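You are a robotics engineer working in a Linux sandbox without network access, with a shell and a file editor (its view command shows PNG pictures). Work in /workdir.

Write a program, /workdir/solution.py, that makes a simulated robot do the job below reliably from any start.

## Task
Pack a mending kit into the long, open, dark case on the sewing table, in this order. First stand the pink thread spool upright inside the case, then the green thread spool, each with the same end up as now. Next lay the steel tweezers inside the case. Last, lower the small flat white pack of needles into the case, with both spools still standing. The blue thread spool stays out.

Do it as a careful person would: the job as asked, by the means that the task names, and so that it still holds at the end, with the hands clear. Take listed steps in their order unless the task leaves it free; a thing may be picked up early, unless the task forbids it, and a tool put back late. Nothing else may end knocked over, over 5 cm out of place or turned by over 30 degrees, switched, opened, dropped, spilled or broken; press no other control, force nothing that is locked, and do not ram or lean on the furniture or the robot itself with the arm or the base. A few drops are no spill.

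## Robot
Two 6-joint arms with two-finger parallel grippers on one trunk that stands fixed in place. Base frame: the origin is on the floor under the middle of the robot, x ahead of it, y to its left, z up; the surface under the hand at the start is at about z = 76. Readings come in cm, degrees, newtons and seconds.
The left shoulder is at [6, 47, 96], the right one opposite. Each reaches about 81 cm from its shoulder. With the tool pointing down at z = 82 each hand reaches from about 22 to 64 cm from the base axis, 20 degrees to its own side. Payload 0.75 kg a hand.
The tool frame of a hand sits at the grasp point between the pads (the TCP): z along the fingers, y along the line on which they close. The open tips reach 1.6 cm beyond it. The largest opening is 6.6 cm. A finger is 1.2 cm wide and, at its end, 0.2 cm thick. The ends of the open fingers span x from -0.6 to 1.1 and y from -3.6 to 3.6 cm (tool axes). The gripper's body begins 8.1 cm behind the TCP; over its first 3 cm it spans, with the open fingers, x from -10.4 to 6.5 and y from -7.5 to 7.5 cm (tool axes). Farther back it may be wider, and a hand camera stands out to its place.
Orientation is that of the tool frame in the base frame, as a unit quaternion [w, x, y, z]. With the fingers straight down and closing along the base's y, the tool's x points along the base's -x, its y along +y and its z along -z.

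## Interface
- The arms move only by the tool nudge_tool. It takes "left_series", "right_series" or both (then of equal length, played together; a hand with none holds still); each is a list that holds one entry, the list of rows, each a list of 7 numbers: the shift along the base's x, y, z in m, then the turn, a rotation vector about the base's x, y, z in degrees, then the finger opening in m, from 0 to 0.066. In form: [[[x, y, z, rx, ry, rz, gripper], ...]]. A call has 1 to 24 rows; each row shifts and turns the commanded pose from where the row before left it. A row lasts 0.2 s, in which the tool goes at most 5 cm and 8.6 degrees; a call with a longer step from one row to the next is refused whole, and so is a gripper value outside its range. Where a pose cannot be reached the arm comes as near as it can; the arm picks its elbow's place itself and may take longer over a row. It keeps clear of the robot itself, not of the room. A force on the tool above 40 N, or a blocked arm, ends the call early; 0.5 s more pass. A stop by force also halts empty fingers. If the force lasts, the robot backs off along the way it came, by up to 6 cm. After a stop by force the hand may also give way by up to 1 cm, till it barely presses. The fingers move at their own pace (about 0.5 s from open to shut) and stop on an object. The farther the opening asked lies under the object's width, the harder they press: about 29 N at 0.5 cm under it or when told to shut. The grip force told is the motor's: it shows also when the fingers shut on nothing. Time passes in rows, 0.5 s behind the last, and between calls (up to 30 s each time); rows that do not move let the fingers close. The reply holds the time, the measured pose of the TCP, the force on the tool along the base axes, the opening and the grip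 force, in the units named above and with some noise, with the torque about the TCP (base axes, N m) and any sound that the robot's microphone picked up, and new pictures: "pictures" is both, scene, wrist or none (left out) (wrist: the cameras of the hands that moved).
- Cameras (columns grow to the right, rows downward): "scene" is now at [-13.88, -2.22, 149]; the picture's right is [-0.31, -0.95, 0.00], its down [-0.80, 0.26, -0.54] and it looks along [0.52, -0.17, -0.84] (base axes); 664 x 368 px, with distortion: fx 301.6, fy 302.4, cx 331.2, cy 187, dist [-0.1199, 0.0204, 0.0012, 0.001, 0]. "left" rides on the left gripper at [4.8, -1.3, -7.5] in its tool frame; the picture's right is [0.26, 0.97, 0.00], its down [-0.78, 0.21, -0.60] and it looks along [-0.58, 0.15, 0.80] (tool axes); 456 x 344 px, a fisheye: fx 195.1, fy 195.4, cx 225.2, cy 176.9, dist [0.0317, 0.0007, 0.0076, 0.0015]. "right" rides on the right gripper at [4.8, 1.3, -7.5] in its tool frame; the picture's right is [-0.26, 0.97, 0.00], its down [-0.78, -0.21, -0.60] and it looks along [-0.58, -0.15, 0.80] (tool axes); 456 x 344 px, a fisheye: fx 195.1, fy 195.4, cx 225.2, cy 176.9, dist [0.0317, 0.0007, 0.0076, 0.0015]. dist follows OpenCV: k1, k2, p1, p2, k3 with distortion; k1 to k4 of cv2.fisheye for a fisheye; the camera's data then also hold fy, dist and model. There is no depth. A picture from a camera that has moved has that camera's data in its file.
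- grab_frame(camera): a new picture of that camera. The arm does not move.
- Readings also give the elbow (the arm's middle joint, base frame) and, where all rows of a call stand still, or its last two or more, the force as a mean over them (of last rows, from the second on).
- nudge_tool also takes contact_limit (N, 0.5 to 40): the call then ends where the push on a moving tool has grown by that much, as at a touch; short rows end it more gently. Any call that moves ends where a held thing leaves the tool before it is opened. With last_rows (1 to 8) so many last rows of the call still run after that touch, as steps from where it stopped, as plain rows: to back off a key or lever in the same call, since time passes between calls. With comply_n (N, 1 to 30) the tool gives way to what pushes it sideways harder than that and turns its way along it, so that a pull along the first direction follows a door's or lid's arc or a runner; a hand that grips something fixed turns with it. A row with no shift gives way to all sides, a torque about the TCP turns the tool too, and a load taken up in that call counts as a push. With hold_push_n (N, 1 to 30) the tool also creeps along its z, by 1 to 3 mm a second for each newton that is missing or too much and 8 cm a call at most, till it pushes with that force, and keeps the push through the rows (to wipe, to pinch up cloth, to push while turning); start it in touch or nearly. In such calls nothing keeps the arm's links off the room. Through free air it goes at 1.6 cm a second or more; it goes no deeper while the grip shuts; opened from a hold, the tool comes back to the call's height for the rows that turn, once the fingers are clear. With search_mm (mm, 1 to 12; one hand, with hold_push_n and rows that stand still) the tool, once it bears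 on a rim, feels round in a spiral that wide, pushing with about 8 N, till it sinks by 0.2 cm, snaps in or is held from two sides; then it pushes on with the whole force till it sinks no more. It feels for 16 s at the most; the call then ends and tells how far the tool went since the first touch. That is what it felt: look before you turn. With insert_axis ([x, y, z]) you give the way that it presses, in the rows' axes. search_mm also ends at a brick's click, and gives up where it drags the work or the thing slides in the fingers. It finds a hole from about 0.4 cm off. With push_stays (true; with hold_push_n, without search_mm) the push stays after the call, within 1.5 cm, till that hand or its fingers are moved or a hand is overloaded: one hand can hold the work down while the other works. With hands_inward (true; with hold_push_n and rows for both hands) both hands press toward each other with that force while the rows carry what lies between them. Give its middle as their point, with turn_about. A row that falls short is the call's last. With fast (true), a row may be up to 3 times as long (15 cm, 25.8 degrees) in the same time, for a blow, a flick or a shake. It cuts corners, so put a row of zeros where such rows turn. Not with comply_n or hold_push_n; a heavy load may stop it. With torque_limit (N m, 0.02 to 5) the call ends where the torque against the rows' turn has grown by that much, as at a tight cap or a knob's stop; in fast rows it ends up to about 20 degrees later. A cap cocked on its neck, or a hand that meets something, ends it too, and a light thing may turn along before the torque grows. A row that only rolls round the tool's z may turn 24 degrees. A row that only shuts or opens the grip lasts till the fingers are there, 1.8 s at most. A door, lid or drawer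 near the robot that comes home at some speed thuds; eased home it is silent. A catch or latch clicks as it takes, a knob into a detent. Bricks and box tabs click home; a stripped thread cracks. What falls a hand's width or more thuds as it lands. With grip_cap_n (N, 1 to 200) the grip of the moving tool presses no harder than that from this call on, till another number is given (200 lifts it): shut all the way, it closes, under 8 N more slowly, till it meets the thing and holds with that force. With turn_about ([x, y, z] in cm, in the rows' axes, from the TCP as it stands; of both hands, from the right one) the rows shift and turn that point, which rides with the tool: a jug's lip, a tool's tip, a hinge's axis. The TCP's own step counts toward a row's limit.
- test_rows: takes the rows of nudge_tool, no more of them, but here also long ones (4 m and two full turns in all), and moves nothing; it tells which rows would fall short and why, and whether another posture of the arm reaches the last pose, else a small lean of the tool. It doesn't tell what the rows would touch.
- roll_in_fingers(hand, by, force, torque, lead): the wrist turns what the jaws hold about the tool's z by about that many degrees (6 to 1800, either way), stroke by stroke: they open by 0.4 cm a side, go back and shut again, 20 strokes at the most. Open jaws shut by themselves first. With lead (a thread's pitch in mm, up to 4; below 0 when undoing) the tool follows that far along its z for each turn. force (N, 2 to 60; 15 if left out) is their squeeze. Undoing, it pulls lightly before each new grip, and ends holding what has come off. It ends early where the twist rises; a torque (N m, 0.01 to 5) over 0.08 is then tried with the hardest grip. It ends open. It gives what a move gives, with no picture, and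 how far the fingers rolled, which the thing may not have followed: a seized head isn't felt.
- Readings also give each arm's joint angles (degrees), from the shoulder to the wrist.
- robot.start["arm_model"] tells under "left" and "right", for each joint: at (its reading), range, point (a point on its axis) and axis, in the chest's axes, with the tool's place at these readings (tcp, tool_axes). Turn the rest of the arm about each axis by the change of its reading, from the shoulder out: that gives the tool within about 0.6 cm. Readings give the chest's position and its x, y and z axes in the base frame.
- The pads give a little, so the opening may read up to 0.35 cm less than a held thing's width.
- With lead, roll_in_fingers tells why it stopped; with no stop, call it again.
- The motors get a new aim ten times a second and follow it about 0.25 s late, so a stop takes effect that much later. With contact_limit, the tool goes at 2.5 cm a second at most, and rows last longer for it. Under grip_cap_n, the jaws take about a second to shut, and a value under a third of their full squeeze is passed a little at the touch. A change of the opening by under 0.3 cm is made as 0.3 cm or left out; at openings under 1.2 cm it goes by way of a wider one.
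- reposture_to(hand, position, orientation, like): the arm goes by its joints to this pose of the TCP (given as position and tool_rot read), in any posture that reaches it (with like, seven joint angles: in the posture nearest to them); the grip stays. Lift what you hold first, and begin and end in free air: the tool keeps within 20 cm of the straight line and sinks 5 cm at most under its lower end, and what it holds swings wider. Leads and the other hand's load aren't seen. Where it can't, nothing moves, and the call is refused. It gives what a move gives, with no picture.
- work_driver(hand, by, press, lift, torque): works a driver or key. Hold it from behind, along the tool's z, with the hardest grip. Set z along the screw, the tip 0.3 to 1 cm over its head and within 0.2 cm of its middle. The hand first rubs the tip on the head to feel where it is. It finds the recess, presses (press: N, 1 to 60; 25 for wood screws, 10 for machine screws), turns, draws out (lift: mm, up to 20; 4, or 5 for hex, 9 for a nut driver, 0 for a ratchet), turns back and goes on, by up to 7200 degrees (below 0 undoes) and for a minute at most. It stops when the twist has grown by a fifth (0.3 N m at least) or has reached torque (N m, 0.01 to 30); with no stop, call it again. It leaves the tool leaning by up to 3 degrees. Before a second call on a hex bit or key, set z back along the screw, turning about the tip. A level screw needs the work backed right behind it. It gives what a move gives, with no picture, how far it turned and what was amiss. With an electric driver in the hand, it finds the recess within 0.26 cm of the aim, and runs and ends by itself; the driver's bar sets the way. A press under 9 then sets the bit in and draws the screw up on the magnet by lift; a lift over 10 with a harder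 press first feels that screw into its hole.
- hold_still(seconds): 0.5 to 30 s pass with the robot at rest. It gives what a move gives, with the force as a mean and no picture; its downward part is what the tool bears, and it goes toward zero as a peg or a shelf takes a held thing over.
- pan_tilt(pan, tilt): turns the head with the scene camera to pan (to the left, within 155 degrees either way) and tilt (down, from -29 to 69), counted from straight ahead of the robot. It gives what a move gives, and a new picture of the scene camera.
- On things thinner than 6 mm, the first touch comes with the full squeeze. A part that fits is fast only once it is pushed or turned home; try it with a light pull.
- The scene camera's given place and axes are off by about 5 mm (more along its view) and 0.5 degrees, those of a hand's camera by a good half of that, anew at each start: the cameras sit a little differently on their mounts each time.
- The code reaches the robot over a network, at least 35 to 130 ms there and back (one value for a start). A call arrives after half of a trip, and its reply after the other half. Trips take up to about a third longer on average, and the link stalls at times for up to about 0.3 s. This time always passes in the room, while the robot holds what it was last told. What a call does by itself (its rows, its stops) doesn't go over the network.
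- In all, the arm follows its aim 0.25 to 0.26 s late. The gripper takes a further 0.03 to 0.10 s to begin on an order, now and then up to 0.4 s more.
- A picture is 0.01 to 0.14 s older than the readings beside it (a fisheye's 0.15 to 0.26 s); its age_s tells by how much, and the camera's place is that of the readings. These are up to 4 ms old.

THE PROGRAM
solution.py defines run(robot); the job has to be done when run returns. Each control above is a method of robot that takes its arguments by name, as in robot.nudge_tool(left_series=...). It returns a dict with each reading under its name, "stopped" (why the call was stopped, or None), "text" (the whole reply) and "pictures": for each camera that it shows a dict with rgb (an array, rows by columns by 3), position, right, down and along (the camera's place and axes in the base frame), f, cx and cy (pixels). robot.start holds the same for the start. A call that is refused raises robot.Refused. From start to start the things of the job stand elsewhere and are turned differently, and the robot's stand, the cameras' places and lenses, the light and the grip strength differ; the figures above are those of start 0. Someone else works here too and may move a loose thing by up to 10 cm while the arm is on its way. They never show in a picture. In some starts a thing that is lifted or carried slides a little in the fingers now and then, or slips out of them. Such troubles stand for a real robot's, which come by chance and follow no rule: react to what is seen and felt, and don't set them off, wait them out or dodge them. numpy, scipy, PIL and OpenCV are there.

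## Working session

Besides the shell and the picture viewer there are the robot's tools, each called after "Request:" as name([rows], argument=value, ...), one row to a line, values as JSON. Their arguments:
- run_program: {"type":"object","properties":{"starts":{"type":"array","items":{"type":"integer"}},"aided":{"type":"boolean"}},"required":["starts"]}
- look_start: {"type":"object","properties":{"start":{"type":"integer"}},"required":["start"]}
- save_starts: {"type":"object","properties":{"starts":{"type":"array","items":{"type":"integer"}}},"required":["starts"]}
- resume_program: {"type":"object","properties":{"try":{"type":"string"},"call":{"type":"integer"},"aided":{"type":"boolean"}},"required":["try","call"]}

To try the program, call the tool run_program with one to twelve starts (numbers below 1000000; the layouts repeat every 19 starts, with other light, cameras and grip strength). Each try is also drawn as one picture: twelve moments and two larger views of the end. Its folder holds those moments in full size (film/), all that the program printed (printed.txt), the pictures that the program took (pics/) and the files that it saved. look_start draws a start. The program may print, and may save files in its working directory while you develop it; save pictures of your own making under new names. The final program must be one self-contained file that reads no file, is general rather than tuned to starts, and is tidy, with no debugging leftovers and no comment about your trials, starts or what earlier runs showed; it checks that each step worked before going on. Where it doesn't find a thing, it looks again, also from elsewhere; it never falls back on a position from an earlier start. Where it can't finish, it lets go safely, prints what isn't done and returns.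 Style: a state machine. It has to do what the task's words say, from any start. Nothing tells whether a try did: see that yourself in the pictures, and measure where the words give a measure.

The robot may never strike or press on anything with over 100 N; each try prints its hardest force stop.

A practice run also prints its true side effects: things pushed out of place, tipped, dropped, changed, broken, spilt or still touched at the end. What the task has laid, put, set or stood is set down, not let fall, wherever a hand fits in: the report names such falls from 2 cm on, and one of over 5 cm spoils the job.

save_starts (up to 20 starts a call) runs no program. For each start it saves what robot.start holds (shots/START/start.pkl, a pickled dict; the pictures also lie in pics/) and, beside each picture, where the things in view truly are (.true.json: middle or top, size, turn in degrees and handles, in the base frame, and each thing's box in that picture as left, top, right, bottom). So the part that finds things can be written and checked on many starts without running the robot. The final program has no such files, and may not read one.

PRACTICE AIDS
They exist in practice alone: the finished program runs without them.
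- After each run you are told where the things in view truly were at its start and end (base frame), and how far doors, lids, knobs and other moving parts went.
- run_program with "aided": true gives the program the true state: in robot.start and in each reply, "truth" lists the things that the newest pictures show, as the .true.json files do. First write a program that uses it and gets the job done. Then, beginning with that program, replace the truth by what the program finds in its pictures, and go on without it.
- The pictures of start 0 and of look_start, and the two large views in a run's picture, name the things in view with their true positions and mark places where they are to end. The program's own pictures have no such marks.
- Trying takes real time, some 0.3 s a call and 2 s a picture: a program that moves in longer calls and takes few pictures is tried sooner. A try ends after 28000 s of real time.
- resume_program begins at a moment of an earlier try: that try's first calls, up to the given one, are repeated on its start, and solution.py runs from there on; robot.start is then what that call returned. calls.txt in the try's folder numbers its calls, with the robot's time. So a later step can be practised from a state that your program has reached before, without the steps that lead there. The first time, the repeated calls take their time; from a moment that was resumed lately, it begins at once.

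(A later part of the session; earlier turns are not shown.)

```bash
cd /workdir && ls && cat build.sh && wc -l src/*.py && cat src/p1_geom.py
```

```text
__pycache__
box.py
build.sh
c1.py
c2.py
core.py
d1.py
d2.py
d3.py
d4.py
d5.py
d6.py
d7.py
d8.py
dev.py
devrun.py
e2.py
e3.py
e4.py
env.py
fing.pkl
g1.py
g2.py
hull.npy
lay.py
mont.py
pics
plot.py
runs
shots
show.py
solution.py
src
start0
t1.py
t2.py
t3.py
tab.py
tdiag.py
tplan.py
trk.pkl
trk.py
two.sh
v
cd /workdir; cat src/p*.py > core.py
  251 src/p1_geom.py
  259 src/p2_plan.py
  610 src/p3_see.py
  107 src/p4_arm.py
  286 src/p5_job.py
 1513 total
"""Pack the mending kit: pink spool, green spool, tweezers, needle pack into the dark case.

Units are cm and degrees, in the base frame. The parts, in order: models and kinematics, planning,
seeing, moving an arm, and the state machine that does the job.
"""
from collections import namedtuple

import cv2
import numpy as np
from scipy.spatial.transform import Rotation

# ------------------------------------------------------------------------------------------ models

HANDS = ('left', 'right')
ORDER = ('pink', 'green', 'tweezers', 'pack')
SPOOLS = ('pink', 'green', 'blue')
TITLE = {'pink': 'pink spool', 'green': 'green spool', 'blue': 'blue spool', 'tweezers': 'tweezers',
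         'pack': 'needle pack', 'case': 'case', 'machine': 'sewing machine'}

# Length, width and height. The fingers close across the width.
SIZE = {'case': (31.0, 10.5, 8.6), 'tweezers': (12.0, 0.9, 0.8), 'pack': (5.5, 3.0, 0.8),
        **dict.fromkeys(SPOOLS, (2.8, 2.8, 4.3))}
TABLE, WALL = 76.0, 0.4
FLOOR, RIM = TABLE + WALL, TABLE + SIZE['case'][2]
INSIDE = np.array(SIZE['case'][:2]) / 2 - WALL

# The machine and its fittings as (x0, x1, y0, y1, z0, z1). Their frame has its origin under the
# handwheel, x toward the back of the table and y toward the needle.
MACHINE = (
    (-9.3, 9.3, 2.8, 51, 76, 76.8),                                         # bed
    (-5.5, 6.6, 4.2, 19, 76, 88), (-5.3, 6.6, 4.2, 49, 87, 99.3),           # pillar, arm
    (-5.3, 5.5, 38, 49, 76, 106), (-3, 5, 19, 38, 99, 103),                 # head, bobbin winder
    (-4.4, 4.6, 2.2, 4.5, 88, 98.3), (-9.3, -5, 8, 24.5, 86.5, 92),         # belt cover, lever
    (0.5, 7.5, 5, 17.5, 99.3, 103), (5.5, 8, 6, 16.5, 103, 106.8),          # keys, display
    (12.3, 20.5, -9.3, -1.3, 76, 81.6), (14.5, 18.5, -7.3, -3.3, 81, 84),   # switch box, knob
    (1, 12.5, -0.2, 3, 76, 78.5), (5, 7.2, 2.2, 4.5, 76, 100),              # rod, cable
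    (24.5, 32.5, -30, -8.8, 76, 99), (27.5, 29.5, -20.3, -18.3, 76, 135),   # thread stand
    (23.5, 33, -48.5, -38, 76, 88), (27, 33, -46, -40, 76, 135))            # socket
WHEEL = ((-4, 4, -0.9, 2.2, 89.5, 97.5), (-3.5, 3.5, -1.75, 0, 90, 97))
TABLE_TOP = (-21.5, 30, -54.3, 55)
DECK = (-40, 16.8, -63, 63, 60, 83.3)

SHOULDER = {'left': np.array([6., 47, 96]), 'right': np.array([6., -47, 96])}
LINKS = np.array([[0, 0, 0], [5.955, 0, 30], [30, 0, 0], [0, 0, 0], [0, 0, 0], [20, 0, 0]])
JOINT_AXES = (2, 1, 1, 0, 1, 0)
JOINT_MIN = np.array([-150, -95, -55, -165, -100, -168])
JOINT_MAX = np.array([150, 66, 80, 165, 121, 168])
FLANGE = np.array([[0., 0, 1], [0, 1, 0], [-1, 0, 0]])
UP = np.array([0., 0, 1])
FULL_OPEN = 6.6


def turn(axis, degrees):
    """Rotation matrices about base axis 0, 1 or 2."""
    angle = np.radians(degrees)
    a, b = (axis + 1) % 3, (axis + 2) % 3
    matrix = np.zeros(np.shape(angle) + (3, 3))
    matrix[..., axis, axis] = 1
    matrix[..., a, a] = matrix[..., b, b] = np.cos(angle)
    matrix[..., b, a] = np.sin(angle)
    matrix[..., a, b] = -np.sin(angle)
    return matrix


def spin(vector):
    """The matrix of a rotation vector."""
    return cv2.Rodrigues(np.radians(vector))[0]


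def spin_of(matrix):
    return Rotation.from_matrix(matrix).as_rotvec(degrees=True)


def apply(matrices, vectors):
    return np.einsum('...ij,...j->...i', matrices, vectors)


def unit(vectors):
    return vectors / np.maximum(np.linalg.norm(vectors, axis=-1, keepdims=True), 1e-9)


def wrap(degrees, period=360):
    return (degrees + period / 2) % period - period / 2


def grid(*axes):
    return np.stack(np.meshgrid(*axes, indexing='ij'), -1).reshape(-1, len(axes)).astype(float)


def from_frame(frame, points):
    """Points of a level frame (x, y, yaw) in the base frame; heights stay as they are."""
    return np.asarray(points, float) @ turn(2, frame[2]).T + [frame[0], frame[1], 0]


def to_frame(frame, points):
    return (np.asarray(points, float) - [frame[0], frame[1], 0]) @ turn(2, frame[2])


def tool_axes(yaw, tilt):
    """The tool with its closing line level and its fingers leaning toward the yaw by the tilt."""
    return turn(2, yaw) @ turn(1, 180 - np.asarray(tilt, float))


def chain(hand, joints):
    """For each joint the end of its link, and the axes of that link."""
    point, axes, ends, frames = SHOULDER[hand], np.eye(3), [], []
    for k, axis in enumerate(JOINT_AXES):
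        axes = axes @ turn(axis, joints[..., k])
        point = point + axes @ LINKS[k]
        ends.append(point)
        frames.append(axes)
    return ends, frames


def forward(hand, joints):
    ends, frames = chain(hand, joints)
    return ends[-1], frames[-1] @ FLANGE


def inverse(hand, position, axes, like=None):
    """Joint angles with the elbow up, and the wrist nearest to like, or else least rolled.

    A pose out of reach gives a straight elbow, which lies beyond the limits.
    """
    upper, fore = np.linalg.norm(LINKS[1]), LINKS[2, 0]
    crank = np.arctan2(LINKS[1, 0], LINKS[1, 2])
    x, y, z = np.moveaxis(position - LINKS[5, 0] * axes[..., 2] - SHOULDER[hand], -1, 0)
    span = np.sqrt(x * x + y * y + z * z)
    lift = np.arccos(np.clip((upper ** 2 + span ** 2 - fore ** 2) / (2 * upper * span), -1, 1))
    bend = np.arccos(np.clip((upper ** 2 + fore ** 2 - span ** 2) / (2 * upper * fore), -1, 1))
    waist, shoulder, elbow = np.degrees(
        [np.arctan2(y, x), np.arctan2(np.hypot(x, y), z) - lift - crank, np.pi / 2 - bend + crank])
    m = np.swapaxes(turn(2, waist) @ turn(1, shoulder + elbow), -1, -2) @ axes @ FLANGE.T
    roll, bend, twist = np.degrees([np.arctan2(m[..., 1, 0], -m[..., 2, 0]), np.arccos(np.clip(m[..., 0, 0], -1, 1)),
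                                    np.arctan2(m[..., 0, 1], m[..., 0, 2])])
    near_roll, near_twist = (0, 0) if like is None else (like[..., 3], like[..., 5])
    flip = np.abs(wrap(roll - near_roll)) > (100 if like is None else 90)
    return np.stack([waist, shoulder, elbow, near_roll + wrap(roll + 180 * flip - near_roll),
                     np.where(flip, -bend, bend), near_twist + wrap(twist + 180 * flip - near_twist)], -1)


def within_limits(joints):
    """True where all joints are in range and the wrist is not nearly straight."""
    return np.all((joints >= JOINT_MIN) & (joints <= JOINT_MAX), axis=-1) & (np.abs(joints[..., 4]) > 14)


def finger_points(opening):
    """Points on both fingers, in the tool frame."""
    points = []
    for z in (1.6, 0.7, -0.3, -1.4, -2.5, -3.6, -4.7, -5.8, -6.9):
        low, high = (-0.1 - 0.41 * (1.6 - z), 0.86 + 0.31 * (1.6 - z)) if z > -5.5 else (-2.1, 2.1)
        thick = np.interp(z, (-5.5, -3, 1.6), (2.85, 2.25, 0.2))
        points += [(x, side * (opening / 2 + y), z) for side in (1, -1)
                   for x, y in ((low, 0), (high, 0), (low, thick), (high, thick), ((low + high) / 2, thick))]
    return np.array(points)


def body_spheres(hand):
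    """The gripper behind its fingers as spheres (x, y, z, radius), in the tool frame."""
    lens = -1.3 if hand == 'left' else 1.3
    return np.vstack([
        grid((-2, 2), np.linspace(-7.5, 7.5, 11), [-7.4], [0]), grid((-2, 2), (-7.5, 7.5), [-9.8], [0]),
        grid((2.8, 4.6, 6.4), (lens - 1.2, lens + 1.2), (-7.3, -9.1), [0]),
        grid([-1.2], [0], [-11], [3.2]), grid((-5.5, -7.5, -9.6), (-0.8, 0.8), [-12.2], [2]),
        grid([0], [0], (-14, -17, -20), [3.4])])


def solid(frame, extent, grow=0., radius=0.):
    """A box as (x, y, z, yaw, half sizes, radius), from its extent in a level frame.

    A positive radius rounds its upright edges, a negative one those along its y.
    """
    low, high = np.array(extent[::2], float), np.array(extent[1::2], float)
    return np.r_[from_frame(frame, (low + high) / 2), frame[2], (high - low) / 2 + grow, radius]


def thing_solid(name, pose, base, grow=0.):
    length, width, height = SIZE[name]
    extent = (-length / 2, length / 2, -width / 2, width / 2, base, base + height)
    return solid(pose, extent, grow, width / 2 if name in SPOOLS else 0.)


def case_walls(pose, thick=1.8):
    """The walls, thickened outward so that none can slip between two points of the gripper."""
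    a, b = INSIDE
    return [solid(pose, extent + (TABLE, RIM)) for extent in (
        (a, a + thick, -b, b), (-a - thick, -a, -b, b),
        (-a - thick, a + thick, b, b + thick), (-a - thick, a + thick, -b - thick, -b))]


def fixed_solids(machine, grow=0.):
    wheel = [solid(machine, extent, grow, extent[0] - grow) for extent in WHEEL]
    return [solid(machine, extent, grow) for extent in MACHINE] + wheel + [solid((0, 0, 0), DECK)]


def distance(box, x, y, z):
    """Signed distance from points to one solid."""
    cx, cy, cz, yaw, hx, hy, hz, radius = box.astype(x.dtype)
    cos, sin = np.cos(np.radians(yaw)), np.sin(np.radians(yaw))
    x, y = x - cx, y - cy
    a, b, rise = np.abs(x * cos + y * sin) - hx, np.abs(y * cos - x * sin) - hy, np.abs(z - cz) - hz
    if radius < 0:
        b, rise, radius = rise, b, -radius
    return corner_distance(corner_distance(a + radius, b + radius) - radius, rise)


def corner_distance(a, b):
    return np.sqrt(np.maximum(a, 0) ** 2 + np.maximum(b, 0) ** 2) + np.minimum(np.maximum(a, b), 0)


def clearance(points, solids, radii=0., far=4.):
    """For each set of spheres (N, P, 3) its least distance to the solids, up to far."""
    least = np.full(len(points), far)
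    if len(points):
        x, y, z = np.moveaxis(points, -1, 0).astype(np.float32, order='C')
        middle = points.mean(1)
        bound = (np.linalg.norm(points - middle[:, None], axis=-1) + radii).max(1)
        for box in solids:
            near = np.flatnonzero(distance(box, *middle.T) - bound < least)
            if len(near):
                gaps = distance(box, x[near], y[near], z[near]) - np.float32(radii)
                least[near] = np.minimum(least[near], gaps.min(1))
    return least


def arm_gaps(hand, joints, opening, solids, load=None):
    """Clearance of the fingers with their load, of the gripper's body and of the arm's links."""
    ends, frames = chain(hand, joints)
    to_base = np.swapaxes(frames[-1] @ FLANGE, -1, -2)
    fingers = finger_points(opening) @ to_base + ends[-1][:, None]
    if load is not None:
        fingers = np.concatenate([fingers, load @ to_base + ends[-1][:, None]], 1)
    spheres = body_spheres(hand)
    body = spheres[:, :3] @ to_base + ends[-1][:, None]
    share = np.linspace(0, 1, 10)[:, None]
    links = ends[1][:, None] * (1 - share) + ends[2][:, None] * share
    above_table = (body[..., 2] - spheres[:, 3]).min(1) - TABLE - 0.5
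    return np.stack([clearance(fingers, solids),
                     np.minimum(clearance(body, solids, spheres[:, 3]), above_table),
                     clearance(links, solids, 3.5)], -1)


def thing_points(name):
    """Points round the foot and the top of a thing, from the middle of its foot."""
    length, width, height = SIZE[name]
    if name in SPOOLS:
        ring = turn(2, np.arange(0, 360, 45)) @ [width / 2, 0, 0]
        return np.vstack([ring, ring + height * UP])
    along = np.linspace(-length / 2, length / 2, round(length / 1.5) + 1)
    return grid(along, (-width / 2, width / 2), [0])
```

```bash
cd /workdir && cat src/p2_plan.py
```

```text
# ---------------------------------------------------------------------------------------- planning

# A hold is a way to have a thing in the hand at its support: the place under the thing's middle, its yaw,
# the tilt of the grip, and the pitch and roll of the thing itself (it may touch with one edge only).
# Then comes the way out: its first leg leans from straight up toward the tool's own axis, and its second
# leg has a slope along the base's x and y.
X, Y, Z, YAW, TILT, PITCH, ROLL, LEAN, OUT_X, OUT_Y = range(10)
TILTS = np.arange(-55., 66, 5)
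HOVER = 10.5
EASY_SPAN = 57.5
MIN_GAP, GOOD_GAP = 0.3, 1.3
REGRASP_COST, UNFIT = 12., 100.


def first_leg(name):
    """How far back the fingertips are clear of the thing."""
    return 3.3 if name in SPOOLS else 1.7


def pick_opening(name):
    return SIZE[name][1] + 1.9


def release_opening(name):
    return SIZE[name][1] + (1.2 if name in SPOOLS else 0.8)


def foot_in_tool(name, tilt):
    """Where the middle of a thing's foot lies in the tool frame, when it is gripped at that tilt."""
    up = tool_axes(0, tilt)[..., 2, :]
    if name in SPOOLS:
        return np.array([0.4, 0, 0.6]) - 2.9 * up
    return np.array([0.4, 0, 1.6]) - (0.1 + 0.5 * np.abs(up[..., :1])) * up


def load_points(name, tilt, foot=None):
    """A gripped thing's points in the tool frame."""
    foot = foot_in_tool(name, tilt) if foot is None else foot
    return thing_points(name) @ tool_axes(0, tilt) + foot[..., None, :]


def rise(name, holds):
    """How high the middle of a thing stays when its lowest edge, or a fingertip, is down."""
    slopes = np.abs(np.sin(np.radians(holds[..., [PITCH, ROLL]])))
    return slopes @ [SIZE[name][0] / 2, release_opening(name) / 2]


def hold_pose(name, hand, holds, back=0., foot=None):
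    """The tool's position and axes at a hold, or so far back on the way out of it."""
    axes = turn(2, holds[..., YAW]) @ turn(0, holds[..., ROLL]) @ tool_axes(0, holds[..., TILT] + holds[..., PITCH])
    foot = foot_in_tool(name, holds[..., TILT]) if foot is None else foot
    position = holds[..., :3] + rise(name, holds)[..., None] * UP - apply(axes, foot)
    if back == 0:
        return position, axes
    lean = holds[..., LEAN, None]
    way = min(back, first_leg(name)) * unit((1 - lean) * UP - lean * axes[..., 2]) \
        + max(back - first_leg(name), 0) * unit(holds[..., [OUT_X, OUT_Y, X]] * [1, 1, 0] + UP)
    # Where the way out would stretch the arm further, the tool leans toward the shoulder instead.
    wrist = position - LINKS[5, 0] * axes[..., 2] - SHOULDER[hand]
    excess = np.linalg.norm(wrist + way, axis=-1) - np.maximum(np.linalg.norm(wrist, axis=-1), EASY_SPAN)
    sway = unit(np.cross(axes[..., 2], wrist + way)) * np.clip(excess, 0, 3)[..., None] / 18
    return position + way, Rotation.from_rotvec(sway).as_matrix() @ axes if sway.size else axes


def gap_cost(gaps):
    return 5 * np.maximum(GOOD_GAP - gaps, 0) ** 2 + (gaps < MIN_GAP) * UNFIT * (1 + MIN_GAP - gaps)


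def hold_costs(name, hand, holds, opening, solids, foot=None):
    """How awkward each hold is with its way out: UNFIT or more if it collides, infinite if hopeless."""
    down = inverse(hand, *hold_pose(name, hand, holds, 0, foot))
    joints = np.stack([down] + [inverse(hand, *hold_pose(name, hand, holds, back, foot), down)
                                for back in np.linspace(first_leg(name), HOVER, 4)])
    smooth = np.abs(np.diff(joints, axis=0)).max((0, 2)) < 30
    alive = np.flatnonzero(within_limits(joints).all(0) & smooth)
    gaps = np.full((len(holds), 3), 4.)
    for k, step in enumerate(joints):
        load = load_points(name, holds[alive, TILT], foot) if k or np.any(holds[:, Z] > TABLE) else None
        gaps[alive] = np.minimum(gaps[alive], arm_gaps(hand, step[alive], opening, solids, load))
        alive = alive[gaps[alive].min(1) > -1.2]
    posture = (np.maximum(-36 - joints[..., 2].min(0), 0) / 12) ** 2 \
        + (np.maximum(35 - np.abs(joints[..., 4]).min(0), 0) / 14) ** 2 + 2 * (down[:, 4] < 0) \
        + (down[:, 3] / 90) ** 2 + (down[:, 5] / 200) ** 2 + (holds[:, TILT] / (40 if name in SPOOLS else 30)) ** 2
    detour = 0.2 * holds[:, LEAN] + 0.5 * np.hypot(holds[:, OUT_X], holds[:, OUT_Y])
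    fall = rise(name, holds) + np.maximum(holds[:, Z] - FLOOR, 0)
    roughness = (6 if name in SPOOLS else 2) * fall + 3 * fall ** 2 + 2 * np.maximum(holds[:, Z] - FLOOR, 0) \
        + np.where(fall > 3.2, np.inf, 15 * (fall > 1.6))
    costs = np.full(len(holds), np.inf)
    costs[alive] = (posture + detour + roughness + gap_cost(gaps).sum(1))[alive]
    return costs


def evolve(judge, seeds, steps, cell, rounds, rng, keep=130):
    """Improve holds by random steps, keeping the best of each cell. Returns those that fit, and their costs."""
    def thin(pool):
        pool = pool[np.argsort(pool[:, -1])]
        pool = pool[np.sort(np.unique(np.round(pool[:, :-1] / cell), axis=0, return_index=True)[1])]
        return pool[np.argsort(pool[:, -1] - rng.exponential(2, len(pool)))[:keep]]

    def judged(holds):
        holds[:, YAW] %= 360
        holds[:, LEAN] = np.clip(holds[:, LEAN], 0, 1.3)
        rows = np.column_stack(judge(holds))
        return rows[np.isfinite(rows[:, -1])]

    pool = thin(judged(seeds))
    for spread in np.geomspace(1, 0.2, rounds):
        if len(pool):
            parents = pool[(len(pool) * rng.random(400) ** 1.5).astype(int), :-1]
            shifts = rng.normal(size=parents.shape) * steps * spread * (rng.random(parents.shape) < 0.7)
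            pool = thin(np.vstack([pool, judged(parents + shifts)]))
    pool = pool[pool[:, -1] < UNFIT]
    return pool[:, :-1], pool[:, -1]


def snap(values, choices):
    """For each value the index of the nearest choice."""
    return np.abs(values[:, None] - choices).argmin(1)


def table_holds(name, hand, spot, solids, rng, tilts=TILTS, foot=None, rounds=8, near=None):
    """For a thing at (x, y, z, yaw): the cheapest hold at each tilt, as {tilt: (cost, hold)}."""
    def judge(holds):
        holds[:, TILT] = tilts[snap(holds[:, TILT], tilts)]
        return holds, hold_costs(name, hand, holds, pick_opening(name), solids, foot)

    is_spool = name in SPOOLS
    yaws = np.arange(0, 360, 15) if is_spool else spot[3] + np.array([0, 180])
    seeds = grid(*spot[:3, None], yaws, tilts, [0], [0], [0, 1], [0], [0])
    if near is not None:
        seeds = near[None].copy()
    elif not rounds or judge(seeds)[1].min() < 1:
        rounds = 0
    else:
        detours = seeds[rng.integers(len(seeds), size=1500)]
        detours[:, OUT_X:] = rng.normal(0, 1.2, (1500, 2))
        seeds = np.vstack([seeds, detours])
    steps = np.array([0, 0, 0, 10 * is_spool, 6, 0, 4 * is_spool, 0.4, 0.8, 0.8])
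    cell = np.array([np.inf] * 3 + [45, 5] + [np.inf] * 5)
    holds, costs = evolve(judge, seeds, steps, cell, rounds, rng)
    return {holds[k, TILT]: (costs[k], holds[k]) for k in np.argsort(-costs)}


def case_holds(name, hand, case, solids, grip_costs, rng, foot=None):
    """A varied choice of holds that set a thing down in the case, with their costs."""
    tilts, base_costs = np.array(list(grip_costs)), np.array(list(grip_costs.values()))

    def judge(holds):
        holds[:, Z] = np.maximum(holds[:, Z], FLOOR)
        holds[:, TILT] = tilts[snap(holds[:, TILT], tilts)]
        footprint = thing_points(name) @ np.swapaxes(turn(2, holds[:, YAW]), -1, -2) + holds[:, None, :3]
        holds = holds[np.all(np.abs(to_frame(case, footprint)[..., :2]) < INSIDE - 0.5, axis=(1, 2))]
        holds = holds[within_limits(inverse(hand, *hold_pose(name, hand, holds, 0, foot)))][:600]
        costs = hold_costs(name, hand, holds, release_opening(name), solids, foot)
        return holds, costs + base_costs[snap(holds[:, TILT], tilts)]

    slant = {'tweezers': (0.7, 8, 2), 'pack': (0.7, 10, 9)}.get(name, (0, 0, 0))
    steps = np.array([1.5, 1.5, slant[0], 14, 7, *slant[1:], 0, 0, 0])
    count = 15000
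    seeds = rng.normal(size=(count, 10)) * steps * [0, 0, 1, 0, 3, 1, 1, 0, 0, 0]
    places = rng.uniform(-1, 1, (count, 3)) * [INSIDE[0], INSIDE[1] * (1 if name in SPOOLS else 0.6), 0]
    seeds[:, :3] += from_frame(case, places) + FLOOR * UP
    seeds[:, YAW] = rng.uniform(0, 360, count)
    cell = np.array([1.4, 1.4, 1.5, 60] + [np.inf] * 6)
    return evolve(judge, seeds, steps, cell, 5 if name in SPOOLS else 9, rng)


def crowding(first, first_holds, second, second_holds):
    """The cost of setting the second thing down at each hold, with the first lying at each of its own."""
    position, axes = hold_pose(second, None, second_holds)
    fingers = finger_points(release_opening(second))
    fingers = fingers[fingers[:, 2] > (-5 if first in SPOOLS else -1)] @ np.swapaxes(axes, -1, -2)
    resting = thing_points(second) @ np.swapaxes(turn(2, second_holds[:, YAW]), -1, -2)
    points = np.concatenate([fingers + position[:, None], resting + second_holds[:, None, :3]], 1)
    return gap_cost(np.array([
        clearance(points, [thing_solid(first, hold[[X, Y, YAW]], FLOOR, 0.15)], far=GOOD_GAP)
        for hold in first_holds]))


def choose_place(choices, rng):
    """Of {name: (holds, costs)}, in the order of packing: which hold of the first leaves the best room."""
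    names = [name for name in choices if len(choices[name][1])]
    tables = {(a, b): crowding(a, choices[a][0], b, choices[b][0])
              for k, a in enumerate(names) for b in names[k + 1:]}
    picked = {name: rng.integers(len(choices[name][1]), size=800) for name in names}
    for name in names[::-1] * 4:
        costs = np.tile(choices[name][1], (800, 1))
        for (a, b), table in tables.items():
            if name in (a, b):
                costs += table[picked[a]] if name == b else table.T[picked[b]]
        picked[name] = costs.argmin(1)
    totals = sum(choices[name][1][picked[name]] for name in names) \
        + sum(table[picked[a], picked[b]] for (a, b), table in tables.items())
    global DBG; DBG=totals.min()
    return picked[names[0]][np.argmin(totals)]


def table_spots(name, machine, solids, near):
    """Free places (x, y, z, yaw) on the table, the nearest first."""
    x0, x1, y0, y1 = TABLE_TOP
    points = from_frame(machine, grid(np.arange(x0 + 5, 10, 4), np.arange(y0 + 8, 12, 4), [TABLE + 1]))
    points = points[clearance(points[:, None], solids, far=20) > SIZE[name][0] / 2 + 2.5]
    points = points[np.argsort(np.linalg.norm(points[:, :2] - near[:2], axis=1))]
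    yaws = [0] if name in SPOOLS else range(0, 180, 30)
    return [np.array([x, y, TABLE, yaw]) for x, y, _ in points for yaw in yaws]


def plan_regrasp(name, grips, wanted, spots, solids, rng, foot=None):
    """Which of the grips {(hand, tilt): cost} to use, and the hold at which to put the thing down again,
    so that it can be taken with the wanted grip."""
    best, tried = (np.inf, None, None), 0
    for spot in spots:
        again = table_holds(name, wanted[0], spot, solids, rng, np.array([wanted[1]]), rounds=0)
        for hand in {hand for hand, _ in grips if again}:
            tilts = np.array([tilt for other, tilt in grips if other == hand])
            for tilt, (cost, hold) in table_holds(name, hand, spot, solids, rng, tilts, foot, 0).items():
                cost += grips[hand, tilt] + again[wanted[1]][0] + 0.05 * tried
                best = min(best, (cost, (hand, tilt), hold), key=lambda entry: entry[0])
        tried += np.isfinite(best[0])
        if tried > (10 if name in SPOOLS else 30):
            break
    return best[1:]


def joint_line(start, goal, step=2.):
    count = int(np.abs((goal - start) * [1, 1, 1, 0.5, 0.5, 0.4]).max() / step) + 1
    return np.linspace(start, goal, count + 1)[1:]


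def plan_route(hand, start, goal, opening, solids, load, rng):
    """The corners of a free way through the joints from start to goal, or None.

    Away from its ends the way keeps well clear of the solids, and above the height of the case's rim.
    """
    carried = finger_points(opening) if load is None else np.vstack([finger_points(opening), load])

    def margins(joints):
        position, axes = forward(hand, joints)
        lowest = position[:, 2] + (axes[:, 2] @ carried.T).min(1)
        return position, np.c_[arm_gaps(hand, joints, opening, solids, load), lowest - RIM]

    def raised(joints, amount):
        return np.clip(joints + amount * np.array([0, -1, 0.4, 0, 0.6, 0]), JOINT_MIN, JOINT_MAX)

    routes = [(start, goal)] + [(start, raised((start + goal) / 2, amount), goal) for amount in (5, 10, 20)]
    routes += [(start, raised(start, amount), raised(goal, amount), goal) for amount in (6, 12, 20, 30, 45)]
    for spread in np.linspace(4, 30, 400):
        corners = [raised(end + rng.normal(0, spread, 6) * [0.6, 0.6, 1, 0.4, 0.6, 0.6], spread * rng.random())
                   for end in (start, goal)]
        routes.append((start, *corners, goal))
    ends, end_margins = margins(np.array([start, goal]))
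    for route in routes:
        places, found = margins(np.vstack([joint_line(a, b) for a, b in zip(route, route[1:])]))
        away = np.linalg.norm(places[:, None] - ends, axis=-1)
        if np.all(found >= np.minimum(2.2, (end_margins - 0.4 + 0.15 * away[..., None]).min(1))):
            return route
    return None
```

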